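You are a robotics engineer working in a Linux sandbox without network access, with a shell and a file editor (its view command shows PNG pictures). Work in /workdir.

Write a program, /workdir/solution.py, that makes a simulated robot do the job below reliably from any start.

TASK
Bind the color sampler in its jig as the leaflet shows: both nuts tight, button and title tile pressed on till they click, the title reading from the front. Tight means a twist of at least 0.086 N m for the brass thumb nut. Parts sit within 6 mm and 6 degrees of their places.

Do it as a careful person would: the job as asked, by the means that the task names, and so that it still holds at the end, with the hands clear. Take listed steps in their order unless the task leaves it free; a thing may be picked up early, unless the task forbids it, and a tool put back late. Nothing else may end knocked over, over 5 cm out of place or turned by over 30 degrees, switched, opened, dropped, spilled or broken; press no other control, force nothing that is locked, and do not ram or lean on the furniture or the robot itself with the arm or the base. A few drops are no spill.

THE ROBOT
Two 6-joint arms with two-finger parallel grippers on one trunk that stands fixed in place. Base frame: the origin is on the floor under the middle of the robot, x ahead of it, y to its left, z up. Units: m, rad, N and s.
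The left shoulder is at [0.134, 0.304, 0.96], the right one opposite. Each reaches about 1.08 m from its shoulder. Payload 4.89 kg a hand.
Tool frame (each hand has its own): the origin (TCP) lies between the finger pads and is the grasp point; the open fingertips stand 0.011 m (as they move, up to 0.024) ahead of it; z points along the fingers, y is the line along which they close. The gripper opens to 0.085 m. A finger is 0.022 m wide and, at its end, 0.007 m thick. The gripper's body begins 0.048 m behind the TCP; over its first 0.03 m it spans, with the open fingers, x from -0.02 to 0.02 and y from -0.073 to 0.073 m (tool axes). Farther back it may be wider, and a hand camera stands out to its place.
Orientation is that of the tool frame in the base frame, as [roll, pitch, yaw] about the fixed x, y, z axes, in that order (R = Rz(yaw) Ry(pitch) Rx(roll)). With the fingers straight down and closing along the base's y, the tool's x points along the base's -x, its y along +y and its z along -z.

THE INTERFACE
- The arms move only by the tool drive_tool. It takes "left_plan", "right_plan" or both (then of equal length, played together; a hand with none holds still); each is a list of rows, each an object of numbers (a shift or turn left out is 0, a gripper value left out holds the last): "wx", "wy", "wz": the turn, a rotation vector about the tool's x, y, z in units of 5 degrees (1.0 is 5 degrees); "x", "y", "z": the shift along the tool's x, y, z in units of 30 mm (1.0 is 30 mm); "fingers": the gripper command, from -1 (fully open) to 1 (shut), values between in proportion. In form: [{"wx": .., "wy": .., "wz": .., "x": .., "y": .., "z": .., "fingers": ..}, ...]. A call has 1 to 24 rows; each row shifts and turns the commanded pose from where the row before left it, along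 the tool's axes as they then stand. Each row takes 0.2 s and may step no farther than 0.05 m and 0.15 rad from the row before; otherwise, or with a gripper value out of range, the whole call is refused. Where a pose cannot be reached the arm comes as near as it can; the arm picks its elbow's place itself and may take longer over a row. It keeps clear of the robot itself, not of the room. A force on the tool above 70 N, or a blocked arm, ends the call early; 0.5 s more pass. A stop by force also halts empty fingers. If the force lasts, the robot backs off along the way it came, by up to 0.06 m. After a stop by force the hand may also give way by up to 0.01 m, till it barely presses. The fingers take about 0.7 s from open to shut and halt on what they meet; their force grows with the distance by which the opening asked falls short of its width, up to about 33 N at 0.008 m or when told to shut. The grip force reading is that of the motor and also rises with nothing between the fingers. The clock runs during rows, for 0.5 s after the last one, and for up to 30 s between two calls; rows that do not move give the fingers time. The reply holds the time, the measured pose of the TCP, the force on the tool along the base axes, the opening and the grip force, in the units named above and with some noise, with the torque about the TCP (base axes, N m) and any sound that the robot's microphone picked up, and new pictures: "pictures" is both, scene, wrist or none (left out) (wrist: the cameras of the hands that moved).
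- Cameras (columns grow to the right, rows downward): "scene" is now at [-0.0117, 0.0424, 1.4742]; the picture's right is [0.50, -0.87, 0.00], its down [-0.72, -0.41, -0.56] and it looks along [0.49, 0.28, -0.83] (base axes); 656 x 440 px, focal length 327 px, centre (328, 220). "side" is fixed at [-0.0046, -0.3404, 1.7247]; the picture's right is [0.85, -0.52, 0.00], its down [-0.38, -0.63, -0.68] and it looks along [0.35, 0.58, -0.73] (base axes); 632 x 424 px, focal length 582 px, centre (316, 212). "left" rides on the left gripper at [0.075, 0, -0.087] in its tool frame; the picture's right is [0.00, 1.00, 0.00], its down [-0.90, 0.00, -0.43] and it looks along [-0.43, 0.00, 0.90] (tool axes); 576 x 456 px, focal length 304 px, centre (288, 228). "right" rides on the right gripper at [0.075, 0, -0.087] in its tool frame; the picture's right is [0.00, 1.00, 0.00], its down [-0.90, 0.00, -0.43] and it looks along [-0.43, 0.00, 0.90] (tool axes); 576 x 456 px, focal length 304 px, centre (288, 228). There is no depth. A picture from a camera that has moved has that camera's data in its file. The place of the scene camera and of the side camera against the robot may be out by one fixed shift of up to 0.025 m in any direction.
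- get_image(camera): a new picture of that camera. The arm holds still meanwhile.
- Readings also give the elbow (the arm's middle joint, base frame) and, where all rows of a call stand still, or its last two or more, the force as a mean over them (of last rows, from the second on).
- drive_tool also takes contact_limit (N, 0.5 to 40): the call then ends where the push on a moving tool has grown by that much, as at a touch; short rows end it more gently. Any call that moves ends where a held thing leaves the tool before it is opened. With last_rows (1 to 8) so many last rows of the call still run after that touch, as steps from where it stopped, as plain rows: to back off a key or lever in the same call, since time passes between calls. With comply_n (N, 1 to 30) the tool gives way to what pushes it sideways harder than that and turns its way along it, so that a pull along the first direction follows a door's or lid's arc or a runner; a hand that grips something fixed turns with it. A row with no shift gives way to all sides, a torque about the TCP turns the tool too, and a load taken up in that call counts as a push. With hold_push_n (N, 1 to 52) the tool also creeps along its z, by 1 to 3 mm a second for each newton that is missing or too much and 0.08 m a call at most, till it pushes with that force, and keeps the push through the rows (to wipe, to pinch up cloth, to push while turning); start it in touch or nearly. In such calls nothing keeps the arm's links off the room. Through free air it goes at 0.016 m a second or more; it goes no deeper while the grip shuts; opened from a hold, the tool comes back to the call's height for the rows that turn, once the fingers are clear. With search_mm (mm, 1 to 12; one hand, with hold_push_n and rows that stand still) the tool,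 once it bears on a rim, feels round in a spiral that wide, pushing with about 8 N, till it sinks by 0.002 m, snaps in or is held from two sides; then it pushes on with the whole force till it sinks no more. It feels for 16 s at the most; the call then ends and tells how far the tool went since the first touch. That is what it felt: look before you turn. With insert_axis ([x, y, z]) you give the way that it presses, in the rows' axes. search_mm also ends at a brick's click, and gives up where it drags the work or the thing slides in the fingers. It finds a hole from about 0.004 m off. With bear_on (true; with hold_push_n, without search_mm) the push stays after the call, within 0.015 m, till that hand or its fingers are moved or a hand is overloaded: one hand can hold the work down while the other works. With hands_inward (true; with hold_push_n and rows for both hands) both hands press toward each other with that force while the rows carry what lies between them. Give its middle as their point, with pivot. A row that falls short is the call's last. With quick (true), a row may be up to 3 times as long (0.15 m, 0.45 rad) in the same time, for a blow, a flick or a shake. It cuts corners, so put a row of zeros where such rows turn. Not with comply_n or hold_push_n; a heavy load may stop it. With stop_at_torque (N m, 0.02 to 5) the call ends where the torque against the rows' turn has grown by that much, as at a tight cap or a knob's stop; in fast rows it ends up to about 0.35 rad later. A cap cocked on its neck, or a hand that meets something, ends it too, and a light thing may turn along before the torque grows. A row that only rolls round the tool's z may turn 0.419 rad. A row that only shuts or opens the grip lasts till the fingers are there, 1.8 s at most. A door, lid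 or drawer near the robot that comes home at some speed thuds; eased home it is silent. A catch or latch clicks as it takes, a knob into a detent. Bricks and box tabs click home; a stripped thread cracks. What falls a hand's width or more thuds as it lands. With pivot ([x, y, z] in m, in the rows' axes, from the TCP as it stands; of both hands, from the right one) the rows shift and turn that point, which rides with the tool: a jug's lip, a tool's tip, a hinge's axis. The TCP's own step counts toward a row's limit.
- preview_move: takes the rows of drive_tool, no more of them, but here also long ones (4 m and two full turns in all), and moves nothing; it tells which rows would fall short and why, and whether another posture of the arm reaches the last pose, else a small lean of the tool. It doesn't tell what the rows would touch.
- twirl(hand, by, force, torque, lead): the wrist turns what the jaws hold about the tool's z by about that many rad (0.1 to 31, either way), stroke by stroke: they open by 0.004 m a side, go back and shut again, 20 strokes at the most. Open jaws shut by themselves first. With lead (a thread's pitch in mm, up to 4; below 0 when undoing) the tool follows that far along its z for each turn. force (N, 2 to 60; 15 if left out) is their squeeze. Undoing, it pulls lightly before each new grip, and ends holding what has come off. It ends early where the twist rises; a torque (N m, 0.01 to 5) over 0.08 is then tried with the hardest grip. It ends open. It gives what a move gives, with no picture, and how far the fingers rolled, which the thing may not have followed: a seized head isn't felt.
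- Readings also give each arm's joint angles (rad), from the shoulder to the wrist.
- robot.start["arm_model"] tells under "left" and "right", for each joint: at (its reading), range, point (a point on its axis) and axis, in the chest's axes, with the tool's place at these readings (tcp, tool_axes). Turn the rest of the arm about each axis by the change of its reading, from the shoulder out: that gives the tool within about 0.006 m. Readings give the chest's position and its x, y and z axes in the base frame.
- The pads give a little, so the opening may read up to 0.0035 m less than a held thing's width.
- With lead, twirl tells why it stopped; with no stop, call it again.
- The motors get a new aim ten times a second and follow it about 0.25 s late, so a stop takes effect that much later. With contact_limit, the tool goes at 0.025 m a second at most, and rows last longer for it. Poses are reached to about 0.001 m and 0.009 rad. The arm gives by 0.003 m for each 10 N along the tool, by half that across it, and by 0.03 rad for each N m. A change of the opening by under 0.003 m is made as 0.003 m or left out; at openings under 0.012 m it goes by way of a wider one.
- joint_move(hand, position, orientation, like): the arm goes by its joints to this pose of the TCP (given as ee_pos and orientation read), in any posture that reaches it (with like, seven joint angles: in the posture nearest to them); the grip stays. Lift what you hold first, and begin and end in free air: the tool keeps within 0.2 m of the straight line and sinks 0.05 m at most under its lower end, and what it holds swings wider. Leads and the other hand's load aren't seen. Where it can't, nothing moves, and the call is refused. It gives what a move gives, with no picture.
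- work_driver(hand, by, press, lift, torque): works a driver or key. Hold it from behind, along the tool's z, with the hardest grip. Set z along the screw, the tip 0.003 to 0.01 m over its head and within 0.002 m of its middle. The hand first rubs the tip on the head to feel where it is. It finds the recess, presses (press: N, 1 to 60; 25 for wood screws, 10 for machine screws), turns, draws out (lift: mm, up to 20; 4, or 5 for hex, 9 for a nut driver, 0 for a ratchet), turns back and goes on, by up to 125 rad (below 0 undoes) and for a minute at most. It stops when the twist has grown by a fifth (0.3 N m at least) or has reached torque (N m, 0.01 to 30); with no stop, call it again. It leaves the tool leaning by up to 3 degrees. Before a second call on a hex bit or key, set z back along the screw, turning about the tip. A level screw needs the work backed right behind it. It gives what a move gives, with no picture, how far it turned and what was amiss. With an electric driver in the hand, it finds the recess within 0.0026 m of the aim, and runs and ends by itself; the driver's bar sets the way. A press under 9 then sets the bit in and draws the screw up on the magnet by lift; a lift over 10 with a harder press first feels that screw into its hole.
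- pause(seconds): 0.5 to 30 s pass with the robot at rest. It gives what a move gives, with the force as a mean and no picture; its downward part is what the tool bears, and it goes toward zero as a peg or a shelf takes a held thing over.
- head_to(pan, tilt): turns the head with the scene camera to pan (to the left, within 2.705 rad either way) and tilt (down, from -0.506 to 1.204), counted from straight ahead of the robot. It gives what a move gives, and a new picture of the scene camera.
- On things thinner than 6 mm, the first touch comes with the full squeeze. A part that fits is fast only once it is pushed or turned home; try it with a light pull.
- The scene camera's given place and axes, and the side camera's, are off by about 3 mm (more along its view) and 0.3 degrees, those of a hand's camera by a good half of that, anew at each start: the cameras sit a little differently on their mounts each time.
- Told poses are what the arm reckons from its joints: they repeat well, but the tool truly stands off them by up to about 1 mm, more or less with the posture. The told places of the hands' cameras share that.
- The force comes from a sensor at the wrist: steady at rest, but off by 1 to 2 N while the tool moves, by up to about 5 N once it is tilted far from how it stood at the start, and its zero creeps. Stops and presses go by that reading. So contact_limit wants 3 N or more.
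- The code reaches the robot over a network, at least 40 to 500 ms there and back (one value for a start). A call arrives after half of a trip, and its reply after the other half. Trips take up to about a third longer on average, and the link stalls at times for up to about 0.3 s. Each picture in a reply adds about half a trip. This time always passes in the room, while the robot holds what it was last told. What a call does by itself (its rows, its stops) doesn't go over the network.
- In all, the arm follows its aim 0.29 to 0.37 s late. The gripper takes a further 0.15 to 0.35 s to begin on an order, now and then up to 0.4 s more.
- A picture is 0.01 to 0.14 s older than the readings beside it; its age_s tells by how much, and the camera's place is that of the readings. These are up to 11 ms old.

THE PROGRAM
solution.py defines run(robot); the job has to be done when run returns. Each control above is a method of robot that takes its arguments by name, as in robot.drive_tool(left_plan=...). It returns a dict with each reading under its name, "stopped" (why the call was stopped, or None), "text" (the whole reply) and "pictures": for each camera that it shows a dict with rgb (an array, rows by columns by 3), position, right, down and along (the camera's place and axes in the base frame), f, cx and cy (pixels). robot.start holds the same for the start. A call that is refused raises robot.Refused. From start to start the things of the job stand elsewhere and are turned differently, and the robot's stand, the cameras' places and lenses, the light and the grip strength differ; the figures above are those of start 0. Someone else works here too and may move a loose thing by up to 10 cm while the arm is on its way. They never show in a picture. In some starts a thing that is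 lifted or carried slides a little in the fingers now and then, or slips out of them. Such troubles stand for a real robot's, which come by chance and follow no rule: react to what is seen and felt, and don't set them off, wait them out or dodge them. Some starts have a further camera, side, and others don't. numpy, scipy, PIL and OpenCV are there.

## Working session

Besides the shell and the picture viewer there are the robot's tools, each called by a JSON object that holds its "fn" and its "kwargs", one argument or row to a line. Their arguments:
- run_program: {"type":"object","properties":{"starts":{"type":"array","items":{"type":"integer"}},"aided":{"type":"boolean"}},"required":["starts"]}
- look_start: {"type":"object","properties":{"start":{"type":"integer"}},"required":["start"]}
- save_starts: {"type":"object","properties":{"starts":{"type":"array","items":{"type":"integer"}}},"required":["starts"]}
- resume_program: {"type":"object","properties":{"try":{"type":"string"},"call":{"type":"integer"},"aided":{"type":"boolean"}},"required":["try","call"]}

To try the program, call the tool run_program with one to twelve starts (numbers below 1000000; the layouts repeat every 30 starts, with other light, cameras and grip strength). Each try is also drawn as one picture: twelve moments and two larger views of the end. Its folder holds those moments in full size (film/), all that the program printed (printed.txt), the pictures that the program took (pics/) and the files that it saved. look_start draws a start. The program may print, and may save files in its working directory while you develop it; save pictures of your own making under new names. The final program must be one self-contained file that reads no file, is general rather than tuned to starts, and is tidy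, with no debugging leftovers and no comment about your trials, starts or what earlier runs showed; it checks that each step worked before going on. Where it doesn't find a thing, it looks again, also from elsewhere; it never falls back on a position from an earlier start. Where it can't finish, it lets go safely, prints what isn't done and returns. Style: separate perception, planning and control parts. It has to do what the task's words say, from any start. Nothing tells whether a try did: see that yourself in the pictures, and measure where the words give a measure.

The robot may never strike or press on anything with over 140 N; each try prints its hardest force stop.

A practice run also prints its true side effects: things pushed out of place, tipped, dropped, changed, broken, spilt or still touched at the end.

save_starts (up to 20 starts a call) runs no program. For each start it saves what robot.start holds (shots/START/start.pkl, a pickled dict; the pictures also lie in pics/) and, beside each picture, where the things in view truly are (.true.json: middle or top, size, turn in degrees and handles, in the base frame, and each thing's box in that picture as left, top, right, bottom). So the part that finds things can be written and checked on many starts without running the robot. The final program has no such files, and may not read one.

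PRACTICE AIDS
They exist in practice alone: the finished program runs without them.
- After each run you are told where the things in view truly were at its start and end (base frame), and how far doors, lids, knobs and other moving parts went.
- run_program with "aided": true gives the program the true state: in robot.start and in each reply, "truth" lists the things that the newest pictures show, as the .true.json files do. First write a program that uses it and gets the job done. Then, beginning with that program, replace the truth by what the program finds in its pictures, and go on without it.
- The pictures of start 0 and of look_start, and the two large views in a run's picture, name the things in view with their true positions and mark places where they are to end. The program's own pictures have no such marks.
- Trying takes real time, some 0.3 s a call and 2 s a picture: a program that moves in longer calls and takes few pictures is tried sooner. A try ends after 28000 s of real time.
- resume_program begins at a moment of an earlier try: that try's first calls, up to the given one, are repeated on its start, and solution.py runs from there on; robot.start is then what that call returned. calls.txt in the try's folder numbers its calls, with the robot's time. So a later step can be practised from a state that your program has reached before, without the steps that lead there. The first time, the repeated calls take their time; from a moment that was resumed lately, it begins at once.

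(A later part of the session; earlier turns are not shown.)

{"fn": "run_program", "kwargs": {
  "starts": [35,36,37,40,44,57],
  "aided": true
}}

```text
start 35: the program ran to its end; ended at 392 s after 175 calls; force stops 0; side effects: none; picture: runs/015_start35/film.png
truly, at the start (base frame, m): blue painted leaf middle [0.429, 0.615, 0.757], turned -88.0 degrees; cream spacer strip middle [0.36, 0.425, 0.755], turned -90.0 degrees; green painted leaf middle [0.346, 0.029, 0.757], turned -91.0 degrees; cream spacer strip middle [0.356, 0.368, 0.755], turned -93.0 degrees; yellow painted leaf middle [0.322, 0.577, 0.756], turned -88.0 degrees; cream spacer strip middle [0.356, 0.312, 0.755], turned -93.0 degrees; orange painted leaf middle [0.438, 0.011, 0.757], turned -97.0 degrees; cream spacer strip middle [0.36, 0.257, 0.755], turned -100.0 degrees; red painted leaf middle [0.545, 0.6, 0.757], turned -90.0 degrees; cream spacer strip middle [0.357, 0.197, 0.755], turned -86.0 degrees; black front cover middle [0.545, 0.03, 0.758], turned -90.0 degrees; brass thumb nut middle [0.41, 0.472, 0.745], turned -108.0 degrees; brass thumb nut middle [0.482, 0.46, 0.745], turned -121.0 degrees; title tile middle [0.43, 0.14, 0.744], turned -55.0 degrees; teal button middle [0.563, 0.277, 0.745], turned -100.0 degrees; black sample album middle [0.535, -0.373, 1.088], turned -90.0 degrees
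truly, at the end (base frame, m): blue painted leaf middle [0.429, 0.615, 0.757], turned -88.0 degrees; cream spacer strip middle [0.36, 0.425, 0.755], turned -90.0 degrees; green painted leaf middle [0.346, 0.029, 0.757], turned -91.0 degrees; cream spacer strip middle [0.356, 0.368, 0.755], turned -93.0 degrees; yellow painted leaf middle [0.315, 0.578, 0.754], turned -92.0 degrees; cream spacer strip middle [0.356, 0.312, 0.755], turned -93.0 degrees; orange painted leaf middle [0.438, 0.011, 0.757], turned -97.0 degrees; cream spacer strip middle [0.49, 0.383, 0.757], turned -91.0 degrees; red painted leaf middle [0.49, 0.315, 0.756], turned -90.0 degrees; cream spacer strip middle [0.357, 0.197, 0.755], turned -86.0 degrees; black front cover middle [0.545, 0.03, 0.758], turned -90.0 degrees; brass thumb nut middle [0.41, 0.474, 0.745], turned -115.0 degrees; brass thumb nut middle [0.482, 0.46, 0.745], turned -114.0 degrees; title tile middle [0.43, 0.14, 0.744], turned -55.0 degrees; teal button middle [0.564, 0.277, 0.745], turned -100.0 degrees; black sample album middle [0.535, -0.373, 1.088], turned -90.0 degrees
Trying to special: the yellow leaf cannot be made out in the fingers.
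Trying to stack the spacer: the spacer is no longer where it was.
The sampler is bound.

start 36: the program ran to its end; ended at 483 s after 202 calls; force stops 0; side effects: none; picture: runs/015_start36/film.png
truly, at the start (base frame, m): blue painted leaf middle [0.465, 0.586, 0.757], turned -88.0 degrees; cream spacer strip middle [0.36, 0.425, 0.755], turned -90.0 degrees; green painted leaf middle [0.323, 0.043, 0.757], turned -91.0 degrees; cream spacer strip middle [0.356, 0.364, 0.755], turned -96.0 degrees; yellow painted leaf middle [0.362, 0.606, 0.757], turned -86.0 degrees; cream spacer strip middle [0.36, 0.315, 0.755], turned -90.0 degrees; orange painted leaf middle [0.45, 0.019, 0.757], turned -87.0 degrees; cream spacer strip middle [0.359, 0.247, 0.755], turned -86.0 degrees; red painted leaf middle [0.545, 0.6, 0.757], turned -90.0 degrees; cream spacer strip middle [0.363, 0.205, 0.755], turned -90.0 degrees; black front cover middle [0.545, 0.03, 0.758], turned -90.0 degrees; brass thumb nut middle [0.564, 0.366, 0.745], turned -57.0 degrees; brass thumb nut middle [0.491, 0.455, 0.745], turned -115.0 degrees; title tile middle [0.451, 0.156, 0.744], turned 133.0 degrees; teal button middle [0.522, 0.187, 0.745], turned -72.0 degrees; black sample album middle [0.535, -0.373, 1.088], turned -90.0 degrees
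truly, at the end (base frame, m): blue painted leaf middle [0.465, 0.586, 0.757], turned -88.0 degrees; cream spacer strip middle [0.36, 0.425, 0.755], turned -90.0 degrees; green painted leaf middle [0.32, 0.042, 0.755], turned -90.0 degrees; cream spacer strip middle [0.356, 0.364, 0.755], turned -96.0 degrees; yellow painted leaf middle [0.362, 0.606, 0.757], turned -86.0 degrees; cream spacer strip middle [0.489, 0.383, 0.757], turned -90.0 degrees; orange painted leaf middle [0.45, 0.019, 0.757], turned -87.0 degrees; cream spacer strip middle [0.359, 0.247, 0.755], turned -86.0 degrees; red painted leaf middle [0.49, 0.315, 0.756], turned -90.0 degrees; cream spacer strip middle [0.363, 0.205, 0.755], turned -90.0 degrees; black front cover middle [0.545, 0.03, 0.758], turned -90.0 degrees; title tile middle [0.451, 0.156, 0.744], turned 134.0 degrees; teal button middle [0.522, 0.187, 0.745], turned -72.0 degrees; black sample album middle [0.535, -0.373, 1.088], turned -90.0 degrees; green sample album middle [0.539, -0.329, 1.122], turned -90.0 degrees; black sample album middle [0.527, -0.253, 1.083], turned -90.0 degrees
Trying to special: the fingers missed the green leaf.
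The sampler is bound.

start 37: the program ran to its end; ended at 710 s after 340 calls; force stops 0; side effects: none; picture: runs/015_start37/film.png
truly, at the start (base frame, m): blue painted leaf middle [0.483, 0.608, 0.757], turned -84.0 degrees; cream spacer strip middle [0.36, 0.425, 0.755], turned -90.0 degrees; green painted leaf middle [0.362, 0.015, 0.757], turned -78.0 degrees; cream spacer strip middle [0.36, 0.37, 0.755], turned -90.0 degrees; yellow painted leaf middle [0.341, 0.584, 0.757], turned -94.0 degrees; cream spacer strip middle [0.354, 0.323, 0.755], turned -87.0 degrees; orange painted leaf middle [0.465, 0.018, 0.757], turned -87.0 degrees; cream spacer strip middle [0.355, 0.257, 0.755], turned -89.0 degrees; red painted leaf middle [0.625, 0.589, 0.743], turned -96.0 degrees; cream spacer strip middle [0.36, 0.205, 0.755], turned -90.0 degrees; black front cover middle [0.545, 0.03, 0.758], turned -90.0 degrees; brass thumb nut middle [0.422, 0.484, 0.745], turned -17.0 degrees; brass thumb nut middle [0.548, 0.373, 0.745], turned -116.0 degrees; title tile middle [0.456, 0.163, 0.744], turned 1.0 degrees; teal button middle [0.529, 0.186, 0.745], turned -113.0 degrees; black sample album middle [0.535, -0.373, 1.088], turned -90.0 degrees
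truly, at the end (base frame, m): blue painted leaf middle [0.483, 0.608, 0.757], turned -84.0 degrees; cream spacer strip middle [0.36, 0.425, 0.755], turned -90.0 degrees; green painted leaf middle [0.362, 0.015, 0.757], turned -78.0 degrees; cream spacer strip middle [0.49, 0.382, 0.757], turned -90.0 degrees; yellow painted leaf middle [0.341, 0.584, 0.757], turned -94.0 degrees; cream spacer strip middle [0.354, 0.323, 0.755], turned -87.0 degrees; orange painted leaf middle [0.465, 0.018, 0.757], turned -87.0 degrees; cream spacer strip middle [0.355, 0.257, 0.755], turned -89.0 degrees; red painted leaf middle [0.489, 0.314, 0.756], turned -90.0 degrees; cream spacer strip middle [0.36, 0.205, 0.755], turned -90.0 degrees; black front cover middle [0.545, 0.03, 0.758], turned -90.0 degrees; brass thumb nut middle [0.422, 0.484, 0.745], turned -21.0 degrees; brass thumb nut middle [0.549, 0.371, 0.745], turned -115.0 degrees; title tile middle [0.456, 0.163, 0.744], turned 1.0 degrees; teal button middle [0.529, 0.186, 0.745], turned -113.0 degrees; black sample album middle [0.535, -0.373, 1.088], turned -90.0 degrees
Trying to special: the fingers missed the red leaf.
Trying to stack the spacer: the spacer is no longer where it was.
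Trying to button: no button was found.
Trying to button: no button was found.
Trying to button: no button was found.
Trying to button: the button is no longer where it was.
Trying to button: the button is no longer where it was.
Trying to button: no button was found.
Not done: button; tile

start 40: the program ran to its end; ended at 637 s after 335 calls; force stops 0; side effects: none; picture: runs/015_start40/film.png
truly, at the start (base frame, m): blue painted leaf middle [0.477, 0.602, 0.757], turned -83.0 degrees; cream spacer strip middle [0.359, 0.434, 0.755], turned -93.0 degrees; green painted leaf middle [0.332, 0.012, 0.757], turned -84.0 degrees; cream spacer strip middle [0.358, 0.367, 0.755], turned -89.0 degrees; yellow painted leaf middle [0.352, 0.603, 0.757], turned -85.0 degrees; cream spacer strip middle [0.362, 0.326, 0.755], turned -87.0 degrees; orange painted leaf middle [0.434, 0.013, 0.757], turned -91.0 degrees; cream spacer strip middle [0.367, 0.251, 0.755], turned -92.0 degrees; red painted leaf middle [0.602, 0.63, 0.754], turned -72.0 degrees; cream spacer strip middle [0.36, 0.205, 0.755], turned -90.0 degrees; black front cover middle [0.545, 0.03, 0.758], turned -90.0 degrees; brass thumb nut middle [0.389, 0.474, 0.745], turned -109.0 degrees; brass thumb nut middle [0.419, 0.433, 0.745], turned -85.0 degrees; title tile middle [0.407, 0.144, 0.744], turned -60.0 degrees; teal button middle [0.473, 0.145, 0.745], turned -84.0 degrees; green sample album middle [0.539, -0.329, 1.122], turned -90.0 degrees
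truly, at the end (base frame, m): blue painted leaf middle [0.477, 0.602, 0.757], turned -83.0 degrees; cream spacer strip middle [0.359, 0.434, 0.755], turned -93.0 degrees; green painted leaf middle [0.332, 0.012, 0.757], turned -84.0 degrees; cream spacer strip middle [0.358, 0.367, 0.755], turned -89.0 degrees; yellow painted leaf middle [0.352, 0.603, 0.757], turned -85.0 degrees; cream spacer strip middle [0.362, 0.326, 0.755], turned -87.0 degrees; orange painted leaf middle [0.434, 0.013, 0.757], turned -91.0 degrees; cream spacer strip middle [0.489, 0.383, 0.757], turned -90.0 degrees; red painted leaf middle [0.49, 0.315, 0.756], turned -90.0 degrees; cream spacer strip middle [0.36, 0.205, 0.755], turned -90.0 degrees; black front cover middle [0.545, 0.03, 0.758], turned -90.0 degrees; brass thumb nut middle [0.39, 0.475, 0.745], turned -111.0 degrees; brass thumb nut middle [0.42, 0.433, 0.745], turned -88.0 degrees; title tile middle [0.407, 0.144, 0.744], turned -60.0 degrees; teal button middle [0.473, 0.145, 0.745], turned -84.0 degrees; green sample album middle [0.539, -0.329, 1.122], turned -90.0 degrees
Trying to special: the fingers missed the red leaf.
Trying to button: the fingers missed the button.
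Trying to button: no button was found.
Trying to button: no button was found.
Trying to button: no button was found.
Trying to button: no button was found.
Trying to button: no button was found.
Not done: button; tile

start 44: the program ran to its end; ended at 460 s after 220 calls; force stops 0; side effects: none; picture: runs/015_start44/film.png
truly, at the start (base frame, m): blue painted leaf middle [0.46, 0.603, 0.757], turned -85.0 degrees; cream spacer strip middle [0.356, 0.427, 0.755], turned -85.0 degrees; green painted leaf middle [0.358, 0.035, 0.757], turned -85.0 degrees; cream spacer strip middle [0.362, 0.377, 0.755], turned -90.0 degrees; yellow painted leaf middle [0.363, 0.606, 0.757], turned -88.0 degrees; cream spacer strip middle [0.356, 0.313, 0.755], turned -86.0 degrees; orange painted leaf middle [0.449, 0.019, 0.757], turned -88.0 degrees; cream spacer strip middle [0.356, 0.257, 0.755], turned -88.0 degrees; red painted leaf middle [0.587, 0.623, 0.757], turned -81.0 degrees; cream spacer strip middle [0.364, 0.197, 0.755], turned -96.0 degrees; black front cover middle [0.545, 0.03, 0.758], turned -90.0 degrees; brass thumb nut middle [0.454, 0.457, 0.745], turned 20.0 degrees; brass thumb nut middle [0.56, 0.333, 0.745], turned -97.0 degrees; title tile middle [0.431, 0.156, 0.744], turned -103.0 degrees; teal button middle [0.575, 0.176, 0.745], turned -93.0 degrees; black sample album middle [0.535, -0.373, 1.088], turned -90.0 degrees
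truly, at the end (base frame, m): blue painted leaf middle [0.46, 0.603, 0.757], turned -85.0 degrees; cream spacer strip middle [0.356, 0.427, 0.755], turned -85.0 degrees; green painted leaf middle [0.358, 0.035, 0.757], turned -85.0 degrees; cream spacer strip middle [0.489, 0.383, 0.757], turned -90.0 degrees; yellow painted leaf middle [0.363, 0.606, 0.757], turned -88.0 degrees; cream spacer strip middle [0.356, 0.313, 0.755], turned -86.0 degrees; orange painted leaf middle [0.449, 0.019, 0.757], turned -88.0 degrees; cream spacer strip middle [0.356, 0.257, 0.755], turned -88.0 degrees; red painted leaf middle [0.49, 0.315, 0.756], turned -90.0 degrees; cream spacer strip middle [0.364, 0.197, 0.755], turned -96.0 degrees; black front cover middle [0.545, 0.03, 0.758], turned -90.0 degrees; brass thumb nut middle [0.454, 0.457, 0.745], turned 22.0 degrees; brass thumb nut middle [0.559, 0.333, 0.745], turned -96.0 degrees; title tile middle [0.431, 0.156, 0.744], turned -102.0 degrees; teal button middle [0.575, 0.176, 0.745], turned -93.0 degrees; black sample album middle [0.535, -0.373, 1.088], turned -90.0 degrees
Trying to stack the spacer: the fingers missed the spacer.
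Trying to stack the spacer: the fingers missed the spacer.
The sampler is bound.

start 57: the program ran to its end; ended at 349 s after 157 calls; force stops 0; side effects: none; picture: runs/015_start57/film.png
truly, at the start (base frame, m): blue painted leaf middle [0.447, 0.552, 0.757], turned -92.0 degrees; cream spacer strip middle [0.36, 0.375, 0.755], turned -90.0 degrees; green painted leaf middle [0.363, 0.0, 0.757], turned -93.0 degrees; cream spacer strip middle [0.364, 0.325, 0.755], turned -87.0 degrees; yellow painted leaf middle [0.363, 0.542, 0.757], turned -93.0 degrees; cream spacer strip middle [0.357, 0.262, 0.755], turned -86.0 degrees; orange painted leaf middle [0.453, -0.04, 0.757], turned -93.0 degrees; cream spacer strip middle [0.36, 0.21, 0.755], turned -90.0 degrees; red painted leaf middle [0.64, 0.557, 0.743], turned -105.0 degrees; cream spacer strip middle [0.36, 0.155, 0.755], turned -90.0 degrees; black front cover middle [0.545, -0.02, 0.758], turned -90.0 degrees; brass thumb nut middle [0.421, 0.416, 0.745], turned -179.0 degrees; brass thumb nut middle [0.563, 0.385, 0.745], turned -53.0 degrees; title tile middle [0.446, 0.127, 0.744], turned -71.0 degrees; teal button middle [0.517, 0.113, 0.745], turned -56.0 degrees; black sample album middle [0.527, -0.303, 1.083], turned -90.0 degrees
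truly, at the end (base frame, m): blue painted leaf middle [0.447, 0.552, 0.757], turned -92.0 degrees; cream spacer strip middle [0.36, 0.375, 0.755], turned -90.0 degrees; green painted leaf middle [0.363, 0.0, 0.757], turned -93.0 degrees; cream spacer strip middle [0.364, 0.325, 0.755], turned -87.0 degrees; yellow painted leaf middle [0.363, 0.542, 0.757], turned -93.0 degrees; cream spacer strip middle [0.357, 0.262, 0.755], turned -86.0 degrees; orange painted leaf middle [0.453, -0.04, 0.757], turned -93.0 degrees; cream spacer strip middle [0.491, 0.334, 0.757], turned -91.0 degrees; red painted leaf middle [0.49, 0.265, 0.756], turned -90.0 degrees; cream spacer strip middle [0.36, 0.155, 0.755], turned -90.0 degrees; black front cover middle [0.545, -0.02, 0.758], turned -90.0 degrees; brass thumb nut middle [0.422, 0.416, 0.745], turned -179.0 degrees; brass thumb nut middle [0.564, 0.386, 0.745], turned -53.0 degrees; title tile middle [0.447, 0.127, 0.744], turned -71.0 degrees; teal button middle [0.518, 0.113, 0.745], turned -56.0 degrees; black sample album middle [0.527, -0.303, 1.083], turned -90.0 degrees
The sampler is bound.
```

```bash
cd /workdir && ls && wc -l dev/src/*.py && cat dev/src/0_head.py dev/src/1_model.py
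```

```text
dev
pics
runs
shots
solution.py
start0
view
   83 dev/src/0_head.py
  178 dev/src/1_model.py
  166 dev/src/2_see.py
  168 dev/src/3_find.py
  157 dev/src/4_plan.py
  115 dev/src/5_hand.py
  437 dev/src/6_job.py
   10 dev/src/only1.py
    4 dev/src/shim.py
   75 dev/src/t1.py
   24 dev/src/t2.py
   30 dev/src/t3.py
   34 dev/src/t4.py
 1481 total
"""Binds the colour sampler in its jig with the left arm and its hand camera."""
from dataclasses import dataclass
from functools import partial

import cv2
import numpy as np
from scipy.ndimage import gaussian_filter1d
from scipy.optimize import least_squares
from scipy.spatial.transform import Rotation
import pickle  #DBG
np.set_printoptions(precision=4, suppress=True, linewidth=170)  #DBG
def dbg(*a):  #DBG
    with open('log.txt', 'a') as f: print(*a, file=f)  #DBG
def keep(tag, obj):  #DBG
    with open('keep.pkl', 'ab') as f: pickle.dump((tag, obj), f)  #DBG

MM = 0.001
UP = np.array([0.0, 0.0, 1.0])
FINGERS_DOWN = np.diag([1.0, -1.0, -1.0])


# ======================================================================== geometry

def turn(vector):
    return Rotation.from_rotvec(vector).as_matrix()


def wrap(angle):
    return (angle + np.pi) % (2 * np.pi) - np.pi


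@dataclass
class Pose:
    """A frame: its origin p and its axes as the columns of R."""
    p: np.ndarray
    R: np.ndarray

    @staticmethod
    def level(p, heading):
        return Pose(np.array(p, float), turn(UP * heading))

    def __matmul__(self, other):
        return Pose(self.p + self.R @ other.p, self.R @ other.R)

    def inverse(self):
        return Pose(-self.R.T @ self.p, self.R.T)

    def apply(self, points):
        return np.asarray(points, float) @ self.R.T + self.p

    def shifted(self, shift):
        return Pose(self.p + shift, self.R)

    def at_height(self, z):
        return Pose(np.array([self.p[0], self.p[1], z]), self.R)

    def nudged(self, change):
        """Shifted along and turned about its own axes by the six numbers of change."""
        return self @ Pose(np.asarray(change[:3], float), turn(change[3:6]))

    @property
    def heading(self):
        """The turn about the vertical that is left when the lean is taken out."""
        return self.split()[0]

    @property
    def lean(self):
        return float(np.linalg.norm(self.split()[1]))

    def split(self):
        """The heading, and the level rotation vector that leans the frame off the vertical."""
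        axis = self.R[:, 2] * np.sign(self.R[2, 2])
        hinge = np.cross(UP, axis)
        size = np.linalg.norm(hinge)
        lean = hinge * (np.arctan2(size, axis[2]) / size if size > 1e-9 else 1.0)
        ahead = turn(-lean) @ self.R[:, 0]
        return float(np.arctan2(ahead[1], ahead[0])), lean
    def __repr__(self): return f'<{(self.p*1e3).round(2)} h{np.degrees(self.heading):.2f} lean{np.degrees(self.split()[1][:2]).round(2)}>'  #DBG


def tool_pose(p, heading, lean=(0.0, 0.0, 0.0)):
    """Fingers down, with the camera's side of the hand towards the heading."""
    return Pose(np.array(p, float), turn(lean) @ turn(UP * heading) @ FINGERS_DOWN)


# ======================================================================== the kit, the room and the hand

TABLE_Z = 0.74
RACK_HEIGHT = 13.5 * MM
PLATE = 3 * MM
PLATE_LENGTH, PLATE_WIDTH, SPACER_LENGTH = 160 * MM, 58 * MM, 24 * MM
HOLE_ALONG, HOLE_ACROSS, HOLE_RADIUS = 68 * MM, 19 * MM, 3 * MM
JIG_HEIGHT = 12 * MM
POST_HEIGHT, POST_RADIUS = 44 * MM, 2.5 * MM
STUD_ALONG = -58 * MM
THREAD_PITCH_MM, TIGHT_TORQUE = 1.0, 0.14

# The room round the jig: the bench's extent, and the space taken by the leaflet, which leans back.
BENCH_LOW, BENCH_HIGH = np.array([-0.22, -0.42]), np.array([0.19, 0.42])
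LEAFLET_FOOT, LEAFLET_SLOPE, LEAFLET_HEIGHT, LEAFLET_SIDES = 0.106, 0.55, 0.27, (-0.255, 0.215)
WALL_SIDES = (-0.43, 0.45)

SHOULDER = np.array([0.134, 0.304])
WRIST_MARGIN = np.radians(8)
LEVEL_ENOUGH = np.radians(3.5)
FULL_OPENING = 85 * MM
CAMERA_ON_TOOL = Pose(np.array([75.0, 0.0, -86.3]) * MM, turn([0, -0.4445, 0]) @ turn(UP * np.pi / 2))


def tip_reach(opening):
    """How far the fingertips stand ahead of the TCP at this opening."""
    return np.interp(opening / MM, [0, 21, 32, 58, 68, 85], [25.0, 25.3, 24.4, 20.8, 17.9, 12.1]) * MM


def hand_hull(opening):
    """Points on the outside of the fingers, the gripper's body and the camera, in the tool's frame."""
    half, tip = opening / 2, tip_reach(opening)
    sections = [(11 * MM, half + 8 * MM, tip), (11 * MM, half + 12 * MM, tip - 20 * MM),
                (20 * MM, half + 32 * MM, tip - 40 * MM), (20 * MM, 73 * MM, -48 * MM), (45 * MM, 45 * MM, -100 * MM)]
    points = [(a * x, b * y, z) for x, y, z in sections for a in (-1, 0, 1) for b in (-1, 1)]
    return np.array(points + [(100 * MM, y, -75 * MM) for y in (-25 * MM, 25 * MM)])


@dataclass
class Outline:
    """Points on a part's edges, the outward normal there and how far a wall goes down from each."""
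    points: np.ndarray
    normals: np.ndarray
    walls: np.ndarray

    def __add__(self, other):
        return Outline(np.vstack([self.points, other.points]), np.vstack([self.normals, other.normals]),
                       np.concatenate([self.walls, other.walls]))

    def with_foot(self):
        """Adds the lower edges of the walls, which bound the part where a wall faces the camera."""
        return self + Outline(self.points - self.walls[:, None] * UP, self.normals, -self.walls)


def edge(start, end, wall, spacing=2 * MM):
    """A straight edge with the material on its left."""
    start, end = np.array(start, float), np.array(end, float)
    length = np.linalg.norm(end - start)
    count = int(length / spacing) if length > 3 * MM else 0
    along = np.linspace(1.5 * MM, length - 1.5 * MM, count)[:, None] / length
    normal = np.cross(end - start, UP) / length
    return Outline(start + along * (end - start), np.tile(normal, (count, 1)), np.full(count, wall))


def rectangle(length, width, wall, centre=(0, 0, 0), spacing=2 * MM):
    corners = [np.add(centre, (a * length / 2, b * width / 2, 0)) for a, b in ((1, -1), (1, 1), (-1, 1), (-1, -1))]
    edges = [edge(corners[i], corners[(i + 1) % 4], wall, spacing) for i in range(4)]
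    return sum(edges[1:], edges[0])


def circle(radius, wall, centre=(0, 0, 0), hole=False, count=20):
    angles = np.linspace(0, 2 * np.pi, count, endpoint=False)
    out = np.column_stack([np.cos(angles), np.sin(angles), np.zeros(count)])
    return Outline(np.array(centre) + radius * out, -out if hole else out, np.full(count, wall))


def holes(along):
    left, right = (circle(HOLE_RADIUS, PLATE, (along, side * HOLE_ACROSS, 0), hole=True) for side in (1, -1))
    return left + right


def leaf_outline():
    return rectangle(PLATE_LENGTH, PLATE_WIDTH, PLATE) + holes(HOLE_ALONG)


def cover_outline():
    frame = rectangle(51 * MM, 37.2 * MM, 0.0, (0, 0, 1.5 * MM))
    return leaf_outline() + frame + circle(2.5 * MM, 4 * MM, (STUD_ALONG, 0, 4 * MM))


def tile_outline():
    body = rectangle(46 * MM, 32 * MM, 7.5 * MM, (0, 0, -0.5 * MM), 1.5 * MM).with_foot()
    border = rectangle(40.3 * MM, 26.3 * MM, 0.0, spacing=1.5 * MM)
    return body + border + rectangle(27.6 * MM, 1.8 * MM, 0.0, (0, 8.1 * MM, 0), 1.5 * MM)


def jig_outline():
    """The jig's frame lies in the middle of the back cover's top, with x towards the posts."""
    outline = rectangle(220 * MM, 100 * MM, 8 * MM, (0, 0, -4 * MM), 4 * MM)
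    x, y, gap = 80.5 * MM, 29.5 * MM, 21 * MM
    for s in (1, -1):
        outline += edge((s * x, s * y, 0), (s * x, -s * y, 0), 0.0, 2.5 * MM)
        outline += edge((-s * x, s * y, 0), (-s * gap, s * y, 0), 0.0, 2.5 * MM)
        outline += edge((s * gap, s * y, 0), (s * x, s * y, 0), 0.0, 2.5 * MM)
    return outline


def posts_outline():
    left, right = (circle(POST_RADIUS, 20 * MM, (HOLE_ALONG, side * HOLE_ACROSS, POST_HEIGHT - 1 * MM), count=32)
                   for side in (1, -1))
    return left + right


@dataclass(eq=False)
class Kind:
    """A kind of part. Its frame lies in the middle of its top; the fingers close along its y."""
    name: str
    colour: str
    length: float
    width: float
    height: float
    outline: Outline
    hole_along: float = None
    round: bool = False

    @property
    def plate(self):
        return self.hole_along is not None

    @property
    def long(self):
        return self.length == PLATE_LENGTH

    def distance(self, x, y):
        """How far points of the part's frame lie outside its footprint."""
        if self.round:
            return np.hypot(x, y) - self.width / 2
        return np.maximum(np.abs(x) - self.length / 2, np.abs(y) - self.width / 2)

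    def corners(self):
        return np.array([(a * self.length / 2, b * self.width / 2, z)
                         for a in (1, -1) for b in (1, -1) for z in (0, -self.height)])


def leaf(name, colour, outline=leaf_outline()):
    return Kind(name, colour, PLATE_LENGTH, PLATE_WIDTH, PLATE, outline, HOLE_ALONG)


JIG = Kind('jig', 'wood', 220 * MM, 100 * MM, JIG_HEIGHT, jig_outline())
SPACER = Kind('spacer', 'cream', SPACER_LENGTH, PLATE_WIDTH, PLATE,
              rectangle(SPACER_LENGTH, PLATE_WIDTH, PLATE) + holes(0.0), 0.0)
COVER = leaf('front cover', 'black', cover_outline())
NUT = Kind('nut', 'gold', 14 * MM, 14 * MM, 11 * MM,
           circle(7 * MM, 11 * MM, count=40).with_foot() + circle(2.5 * MM, 0.0, hole=True), round=True)
BUTTON = Kind('button', 'teal', 22 * MM, 22 * MM, 8 * MM, circle(11 * MM, 8 * MM, count=48).with_foot(), round=True)
TILE = Kind('title tile', 'cream', 46 * MM, 32 * MM, 8 * MM, tile_outline())

# What the leaflet shows on the back cover, from the bottom up.
STACK = [leaf('blue leaf', 'blue'), SPACER, leaf('green leaf', 'green'), SPACER, leaf('yellow leaf', 'gold'), SPACER,
         leaf('orange leaf', 'orange'), SPACER, leaf('red leaf', 'red'), SPACER, COVER]

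# Mean and spread of log(red / green), log(blue / green) and log(brightness), with the bench as the white balance.
BENCH_COLOUR = np.array([-0.19, 0.07, 4.54])
COLOURS = {
    'table': ((-0.19, 0.07, 4.35), (0.05, 0.05, 0.40)),
    'shade': ((-0.31, -0.02, 4.05), (0.07, 0.07, 0.30)),
    'black': ((-0.13, -0.04, 3.65), (0.07, 0.05, 0.32)),
    'cream': ((-0.03, -0.14, 4.90), (0.05, 0.05, 0.35)),
    'wood': ((0.13, -0.34, 4.50), (0.05, 0.07, 0.50)),
    'gold': ((0.11, -0.88, 4.20), (0.07, 0.27, 0.50)),
    'orange': ((0.50, -0.85, 4.40), (0.12, 0.22, 0.40)),
    'red': ((0.80, -0.30, 3.80), (0.24, 0.18, 0.35)),
    'green': ((-0.57, -0.68, 4.30), (0.15, 0.18, 0.40)),
    'blue': ((-0.50, 0.50, 3.90), (0.12, 0.12, 0.35)),
    'teal': ((-1.18, 0.00, 4.30), (0.25, 0.08, 0.35)),
}
```

```bash
cd /workdir && cat dev/src/2_see.py dev/src/3_find.py
```

```text
# ======================================================================== perception: pictures and edges

class View:
    """One picture with its camera; mount is the correction to the camera's told place."""

    def __init__(self, picture, mount=np.zeros(6), opening=None):
        axes = np.column_stack([picture['right'], picture['down'], picture['along']])
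        self.told = Pose(np.array(picture['position'], float), Rotation.from_matrix(axes).as_matrix())
        self.camera = self.told.nudged(mount)
        self.tool = self.told @ CAMERA_ON_TOOL.inverse()
        self.rgb = np.asarray(picture['rgb'], np.float32)
        self.focal = picture['f']
        self.centre = np.array([picture['cx'], picture['cy']]) - 0.5
        self.shares = None
        self.clear = np.zeros(self.rgb.shape[:2], np.uint8)
        self.clear[3:-3, 3:-3] = 1
        if opening is not None:
            self._hide_gripper(opening)

    def _hide_gripper(self, opening):
        inner, tip = opening / 2 - 1.2 * MM, tip_reach(opening) + 1.5 * MM
        blocks = [[(x, y, z) for x in (-40 * MM, 14 * MM) for y in (-70 * MM, 70 * MM) for z in (-48 * MM, -60 * MM)]]
        for side in (1, -1):
            knuckle = tip - 40 * MM
            blocks.append([(x, side * y, z) for x in (-12 * MM, 12 * MM) for y in (inner, inner + 12 * MM)
                           for z in (tip, knuckle)])
            blocks.append([(x, side * y, z) for x in (-20 * MM, 20 * MM)
                           for y, z in ((inner + 1 * MM, knuckle), (inner + 32 * MM, knuckle + 4 * MM),
                                        (min(inner, 14 * MM), -50 * MM), (80 * MM, -50 * MM))])
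        for corners in blocks:
            self.hide(self.tool.apply(corners))

    def hide(self, corners):
        """Leaves what the body with these corners covers out of all searches and fits."""
        pixels = np.rint(np.clip(self.project(corners), -5000, 5000)).astype(np.int32)
        cv2.fillConvexPoly(self.clear, cv2.convexHull(pixels), 0)

    def project(self, points, camera=None):
        camera = camera or self.camera
        local = (np.asarray(points) - camera.p) @ camera.R
        return local[..., :2] / np.maximum(local[..., 2:], 1e-3) * self.focal + self.centre

    def on_plane(self, pixels, z):
        slope = (np.asarray(pixels, float) - self.centre) / self.focal
        rays = np.concatenate([slope, np.ones_like(slope[..., :1])], -1) @ self.camera.R.T
        return self.camera.p + rays * (z - self.camera.p[2]) / rays[..., 2:]

    def sample(self, pixels):
        pixels = np.asarray(pixels, np.float32)
        return cv2.remap(self.rgb, pixels[..., 0], pixels[..., 1], cv2.INTER_LINEAR,
                         borderMode=cv2.BORDER_REPLICATE)

    def shows(self, pixels):
        column, row = np.moveaxis(np.rint(pixels).astype(int), -1, 0)
        rows, columns = self.clear.shape
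        return self.clear[np.clip(row, 0, rows - 1), np.clip(column, 0, columns - 1)] > 0


@dataclass
class EdgeMatch:
    """The outline points that a view should show, and the picture's edge found near each."""
    points: np.ndarray
    found: np.ndarray
    across: np.ndarray
    weight: np.ndarray

    def misses(self, view, pose, camera=None):
        return ((view.project(pose.apply(self.points), camera) - self.found) * self.across).sum(1)


def match_edges(view, outline, pose, reach):
    """Looks for the sharpest change of colour within reach pixels across each outline point."""
    points, normals = pose.apply(outline.points), outline.normals @ pose.R.T
    pixels = view.project(points)
    along = view.project(points + 1e-4 * np.cross(pose.R[:, 2], normals)) - pixels
    along /= np.linalg.norm(along, axis=1, keepdims=True) + 1e-12
    across = np.column_stack([along[:, 1], -along[:, 0]])
    across *= np.sign(((view.project(points + 1e-4 * normals) - pixels) * across).sum(1))[:, None]
    wall = ((view.project(points - outline.walls[:, None] * pose.R[:, 2]) - pixels) * across).sum(1)
    use = view.shows(pixels) & (wall < 0.7)
    if use.sum() < 4:
        return EdgeMatch(np.zeros((0, 3)), np.zeros((0, 2)), np.zeros((0, 2)), np.zeros(0))
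    pixels, along, across = pixels[use], along[use], across[use]
    offsets = np.arange(-reach - 3, reach + 3.01, 0.25)
    line = pixels[:, None] + offsets[None, :, None] * across[:, None]
    profile = sum(view.sample(line + k * along[:, None]) for k in (-1, 0, 1)) / 3
    slope = np.linalg.norm(gaussian_filter1d(profile, 2.8, axis=1, order=1), axis=2)[:, 11:-11] * 4
    offsets = offsets[11:-11]
    peaks = (slope[:, 1:-1] >= slope[:, :-2]) & (slope[:, 1:-1] >= slope[:, 2:])
    nearness = np.exp(-0.5 * (offsets[1:-1] / reach) ** 2)
    best = np.argmax(slope[:, 1:-1] * peaks * nearness, axis=1) + 1
    each = np.arange(len(best))
    before, peak, after = slope[each, best - 1], slope[each, best], slope[each, best + 1]
    offset = offsets[best] + 0.125 * np.clip((after - before) / (2 * peak - before - after + 1e-6), -1, 1)
    weight = np.clip((peak - 1.5) / 4, 0, 1) * peaks[each, best - 1]
    return EdgeMatch(outline.points[use], pixels + offset[:, None] * across, across, weight)


@dataclass
class Fit:
    """A fitted pose, the share of the expected edge points that agree with it, and their number."""
    pose: Pose
    support: float
    count: int


def robust_solve(residuals, x, reach):
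    """Least squares in which points far from their edge count little and x is drawn towards zero."""
    size = len(x)
    for _ in range(4):
        misses, weight = residuals(x)
        scale = np.sqrt(weight / (1 + (misses / (0.25 * reach)) ** 2))
        slopes = np.column_stack([(residuals(x + 0.01 * step)[0] - misses) / 0.01 for step in np.eye(size)])
        matrix = np.vstack([slopes * scale[:, None], np.eye(size)])
        x = x - np.linalg.lstsq(matrix, np.concatenate([misses * scale, x]), rcond=None)[0]
    return x


def edge_support(views, matches, pose):
    good = [(np.abs(m.misses(v, pose)) < 0.7) & (m.weight > 0.1) for v, m in zip(views, matches)]
    good = np.concatenate(good)
    return (float(good.mean()) if len(good) else 0.0), len(good)


def fit_outline(views, outline, guess, freedom, reaches=(6, 3, 2, 1.5)):
    """Fits a part's pose to the pictures; freedom tells how far each of its six numbers may stray."""
    freedom = np.asarray(freedom, float)
    total = np.zeros(6)
    for reach in reaches:
        matches = [match_edges(view, outline, guess.nudged(total * freedom), reach) for view in views]
        weight = np.concatenate([m.weight for m in matches])

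        def residuals(x):
            pose = guess.nudged(x * freedom)
            return np.concatenate([m.misses(v, pose) for v, m in zip(views, matches)]), weight

        total = robust_solve(residuals, total, reach)
    pose = guess.nudged(total * freedom)
    return Fit(pose, *edge_support(views, matches, pose))


def calibrate(views, jig):
    """Fits the jig's place and the camera's seat on the hand together; the jig's height is given."""
    freedom = np.array([5 * MM] * 3 + [0.01] * 3 + [20 * MM, 20 * MM, 0.1])
    outline, total = jig_outline(), np.zeros(9)

    def unpack(x):
        x = x * freedom
        return x[:6], jig.nudged([x[6], x[7], 0, 0, 0, x[8]])

    for reach in (8, 5, 3, 2, 1.5):
        matches = [match_edges(view, outline, unpack(total)[1], reach) for view in views]
        weight = np.concatenate([m.weight for m in matches])

        def residuals(x):
            mount, pose = unpack(x)
            return np.concatenate([m.misses(v, pose, v.told.nudged(mount)) for v, m in zip(views, matches)]), weight

        total = robust_solve(residuals, total, reach)
        for view in views:
            view.camera = view.told.nudged(unpack(total)[0])
    mount, pose = unpack(total)
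    return mount, Fit(pose, *edge_support(views, matches, pose))



# ======================================================================== perception: finding parts by colour and shape

def grid(low, high, cell, z):
    x, y = np.meshgrid(np.arange(low[0], high[0], cell), np.arange(low[1], high[1], cell), indexing='ij')
    return np.dstack([x, y, np.full_like(x, z)])


def chart(view, image, points):
    """The image's values at a grid of points, and which of these points the view shows."""
    pixels = view.project(points).astype(np.float32)
    return cv2.remap(image, pixels[..., 0], pixels[..., 1], cv2.INTER_LINEAR), view.shows(pixels)


def colour_features(view):
    logs = np.log(cv2.GaussianBlur(view.rgb, (0, 0), 0.8) + 6)
    return np.dstack([logs[..., 0] - logs[..., 1], logs[..., 2] - logs[..., 1], logs.mean(2)])


class Palette:
    """Tells the kit's colours apart in one camera, whose cast it takes from a view of the bench."""

    def __init__(self, view, low, high):
        features, shown = chart(view, colour_features(view), grid(low, high, 3 * MM, TABLE_Z))
        self.cast = np.median(features[shown], axis=0) - BENCH_COLOUR

    def share(self, view, *colours):
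        """How likely each pixel is to be of one of these colours."""
        if view.shares is None:
            features = colour_features(view) - self.cast
            odds = {name: (1 + (((features - mean) / spread) ** 2).sum(2) / 8) ** -5.5 / np.prod(spread)
                    for name, (mean, spread) in COLOURS.items()}
            total = sum(odds.values())
            view.shares = {name: (value / total).astype(np.float32) for name, value in odds.items()}
        return sum(view.shares[colour] for colour in colours)


def stencils(kind, heading, cell):
    """The weights of the cells that have the part's colour, and of those that lack it."""
    half = int(np.hypot(kind.length, kind.width) / 2 / cell) + 5
    x, y = np.mgrid[-half:half + 1, -half:half + 1] * cell
    c, s = np.cos(heading), np.sin(heading)
    x, y = c * x + s * y, c * y - s * x
    distance = kind.distance(x, y)
    inside, outside = distance < -0.5 * cell, (distance > 1.5 * cell) & (distance < 4.5 * cell)
    if kind is JIG:
        inside &= COVER.distance(x, y) > 0
        outside |= COVER.distance(x, y) < -cell
    if kind is NUT:
        inside &= np.hypot(x, y) > 3 * MM
    return [(cells / cells.sum()).astype(np.float32) for cells in (inside, outside)]


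@dataclass
class Sighting:
    """Where a view seems to show a part; the heading holds for either end."""
    pose: Pose
    score: float
    view: View


def search(view, palette, kind, low, high, z, least=0.25):
    """The places between the corners low and high where the view shows the part's colour in its shape."""
    cell = float(np.clip(min(kind.length, kind.width) / 18, 1 * MM, 3 * MM))
    margin = max(kind.length, kind.width) / 2 + 5 * cell
    points = grid(np.asarray(low[:2]) - margin, np.asarray(high[:2]) + margin, cell, z)
    share, shown = chart(view, palette.share(view, kind.colour), points)
    layers = np.dstack([share * shown, shown]).astype(np.float32)
    headings = [np.pi / 2] if kind.round else np.arange(0, np.pi, np.pi / 30)
    scores = []
    for heading in headings:
        inside, outside = (cv2.filter2D(layers, -1, weights, borderType=cv2.BORDER_CONSTANT)
                           for weights in stencils(kind, heading, cell))
        contrast = inside[..., 0] / (inside[..., 1] + 1e-3) - 1.5 * outside[..., 0] / (outside[..., 1] + 1e-3)
        scores.append(contrast * np.clip(2 * np.minimum(inside[..., 1], outside[..., 1] + 0.1) - 0.6, 0, 1))
    scores = np.array(scores)
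    best = scores.max(0)
    span = int(min(kind.length, kind.width) / cell) + 4 | 1
    within = np.all((points[..., :2] >= low[:2]) & (points[..., :2] <= high[:2]), axis=2)
    peaks = np.argwhere(within & (best >= least) & (best == cv2.dilate(best, np.ones((span, span)))))
    found = [Sighting(Pose.level(points[i, j], headings[scores[:, i, j].argmax()]), float(best[i, j]), view)
             for i, j in peaks]
    return sorted(found, key=lambda sighting: -sighting.score)


def resting_guesses(kind, sighting, table_z):
    """The ways in which a sighted part may lie: flat at several heights or, if a plate, leaning."""
    ways = [(lift, 0.0) for lift in (0.0, RACK_HEIGHT, 28 * MM, 44 * MM)]
    if kind.plate:
        ways += [(PLATE_WIDTH / 2 * np.sin(roll), side * roll) for roll in (0.22, 0.45) for side in (1, -1)]
    pixel = sighting.view.project(sighting.pose.p)
    for lift, roll in ways:
        place = sighting.view.on_plane(pixel, table_z + lift + kind.height)
        yield Pose.level(place, sighting.pose.heading).nudged([0, 0, 0, roll, 0, 0])


def end_for_end(pose):
    return pose.nudged([0, 0, 0, 0, 0, np.pi])


def best_fit(views, kind, guesses, freedom, reaches):
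    """The best of the fits that start from these guesses."""
    freedom = np.array(freedom) * [1, 1, 1, 1, 1, not kind.round]
    best = None
    for guess in guesses:
        fit = fit_outline(views, kind.outline, guess, freedom, reaches)
        if best is None or fit.support > best.support + 0.02:
            best = fit
    return best


def colour_match(view, palette, kind, pose):
    """The share of the part's top, were it at this pose, that has its colour."""
    top = grid((-kind.length / 2, -kind.width / 2), (kind.length / 2, kind.width / 2), 1 * MM, 0.0)
    share, shown = chart(view, palette.share(view, kind.colour), pose.apply(top))
    use = shown & (kind.distance(top[..., 0], top[..., 1]) < -1 * MM)
    return float(share[use].mean()) if use.any() else 0.0


def underline_strength(view, tile):
    """How much redder the tile is where its underline belongs than on the opposite line."""
    line = grid((-12 * MM, 7.5 * MM), (12 * MM, 9 * MM), 0.5 * MM, 0.0)
    redness = colour_features(view)[..., 0]
    here, opposite = (chart(view, redness, pose.apply(line))[0].mean() for pose in (tile, end_for_end(tile)))
    return here - opposite


def measure(views, kind, sighting, table_z):
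    """Fits a sighted part to close pictures, trying each way in which it may lie."""
    tilt = 0.1 if kind.plate else 0.0
    freedom = [8 * MM, 8 * MM, 5 * MM, tilt, tilt, 0.15]
    fit = best_fit(views, kind, resting_guesses(kind, sighting, table_z), freedom, (9, 5, 3, 2, 1.5))
    if kind is TILE:
        ends = [best_fit(views, kind, [pose.nudged([x, y, 0, 0, 0, 0]) for x in SIDESTEPS for y in SIDESTEPS],
                         freedom, (2, 1.5, 1.5)) for pose in (fit.pose, end_for_end(fit.pose))]
        return max(ends, key=lambda end: underline_strength(views[0], end.pose))
    if kind.long:
        return best_fit(views, kind, (fit.pose, end_for_end(fit.pose)), freedom, (3, 2, 1.5))
    return fit


SIDESTEPS = (0.0, 1.5 * MM, -1.5 * MM)


def measure_held(view, kind, held):
    """Fits a part in the fingers near its last known pose in the tool's frame, else farther off."""
    guess = view.tool @ held
    if kind.long:
        # Seen at this slant the far end is easily mistaken for the swatch's edge.
        view.hide(guess.apply(kind.corners() * [0.2, 1.2, 1] - [PLATE_LENGTH / 2, 0, 0]))
    steps = SIDESTEPS if kind is TILE else (0.0,)
    near = [guess.nudged([x, y, 0, 0, 0, 0]) for x in steps for y in steps]
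    rise, pitch = (2 * MM, 0.03) if kind.long else (0.3 * MM, 0.01)
    fit = best_fit([view], kind, near, [3 * MM, 3 * MM, rise, 0.005, pitch, 0.05], (4, 3, 2, 1.5))
    if fit.support < 0.75:
        far = [(view.tool @ held.shifted(np.array([x, 0, z]) * MM)).nudged([0, 0, 0, 0, pitch, 0])
               for x in (0, 4, -4, 8, -8) for z in (0, 3) for pitch in (0, 0.15, -0.15)]
        other = best_fit([view], kind, far, [3 * MM, 3 * MM, 2 * MM, 0.03, 0.1, 0.05], (6, 3, 2, 1.5))
        fit = other if other.support > fit.support + 0.1 else fit
    return Fit(view.tool.inverse() @ fit.pose, fit.support, fit.count)


def recognised(views, palette, kind, fit):
    """Tells whether a fit stands for a real part of this kind."""
    if fit.support < 0.55 or fit.count < 20 or colour_match(views[0], palette, kind, fit.pose) < 0.35:
        return False
    return kind is not TILE or underline_strength(views[0], fit.pose) > 0.1
```

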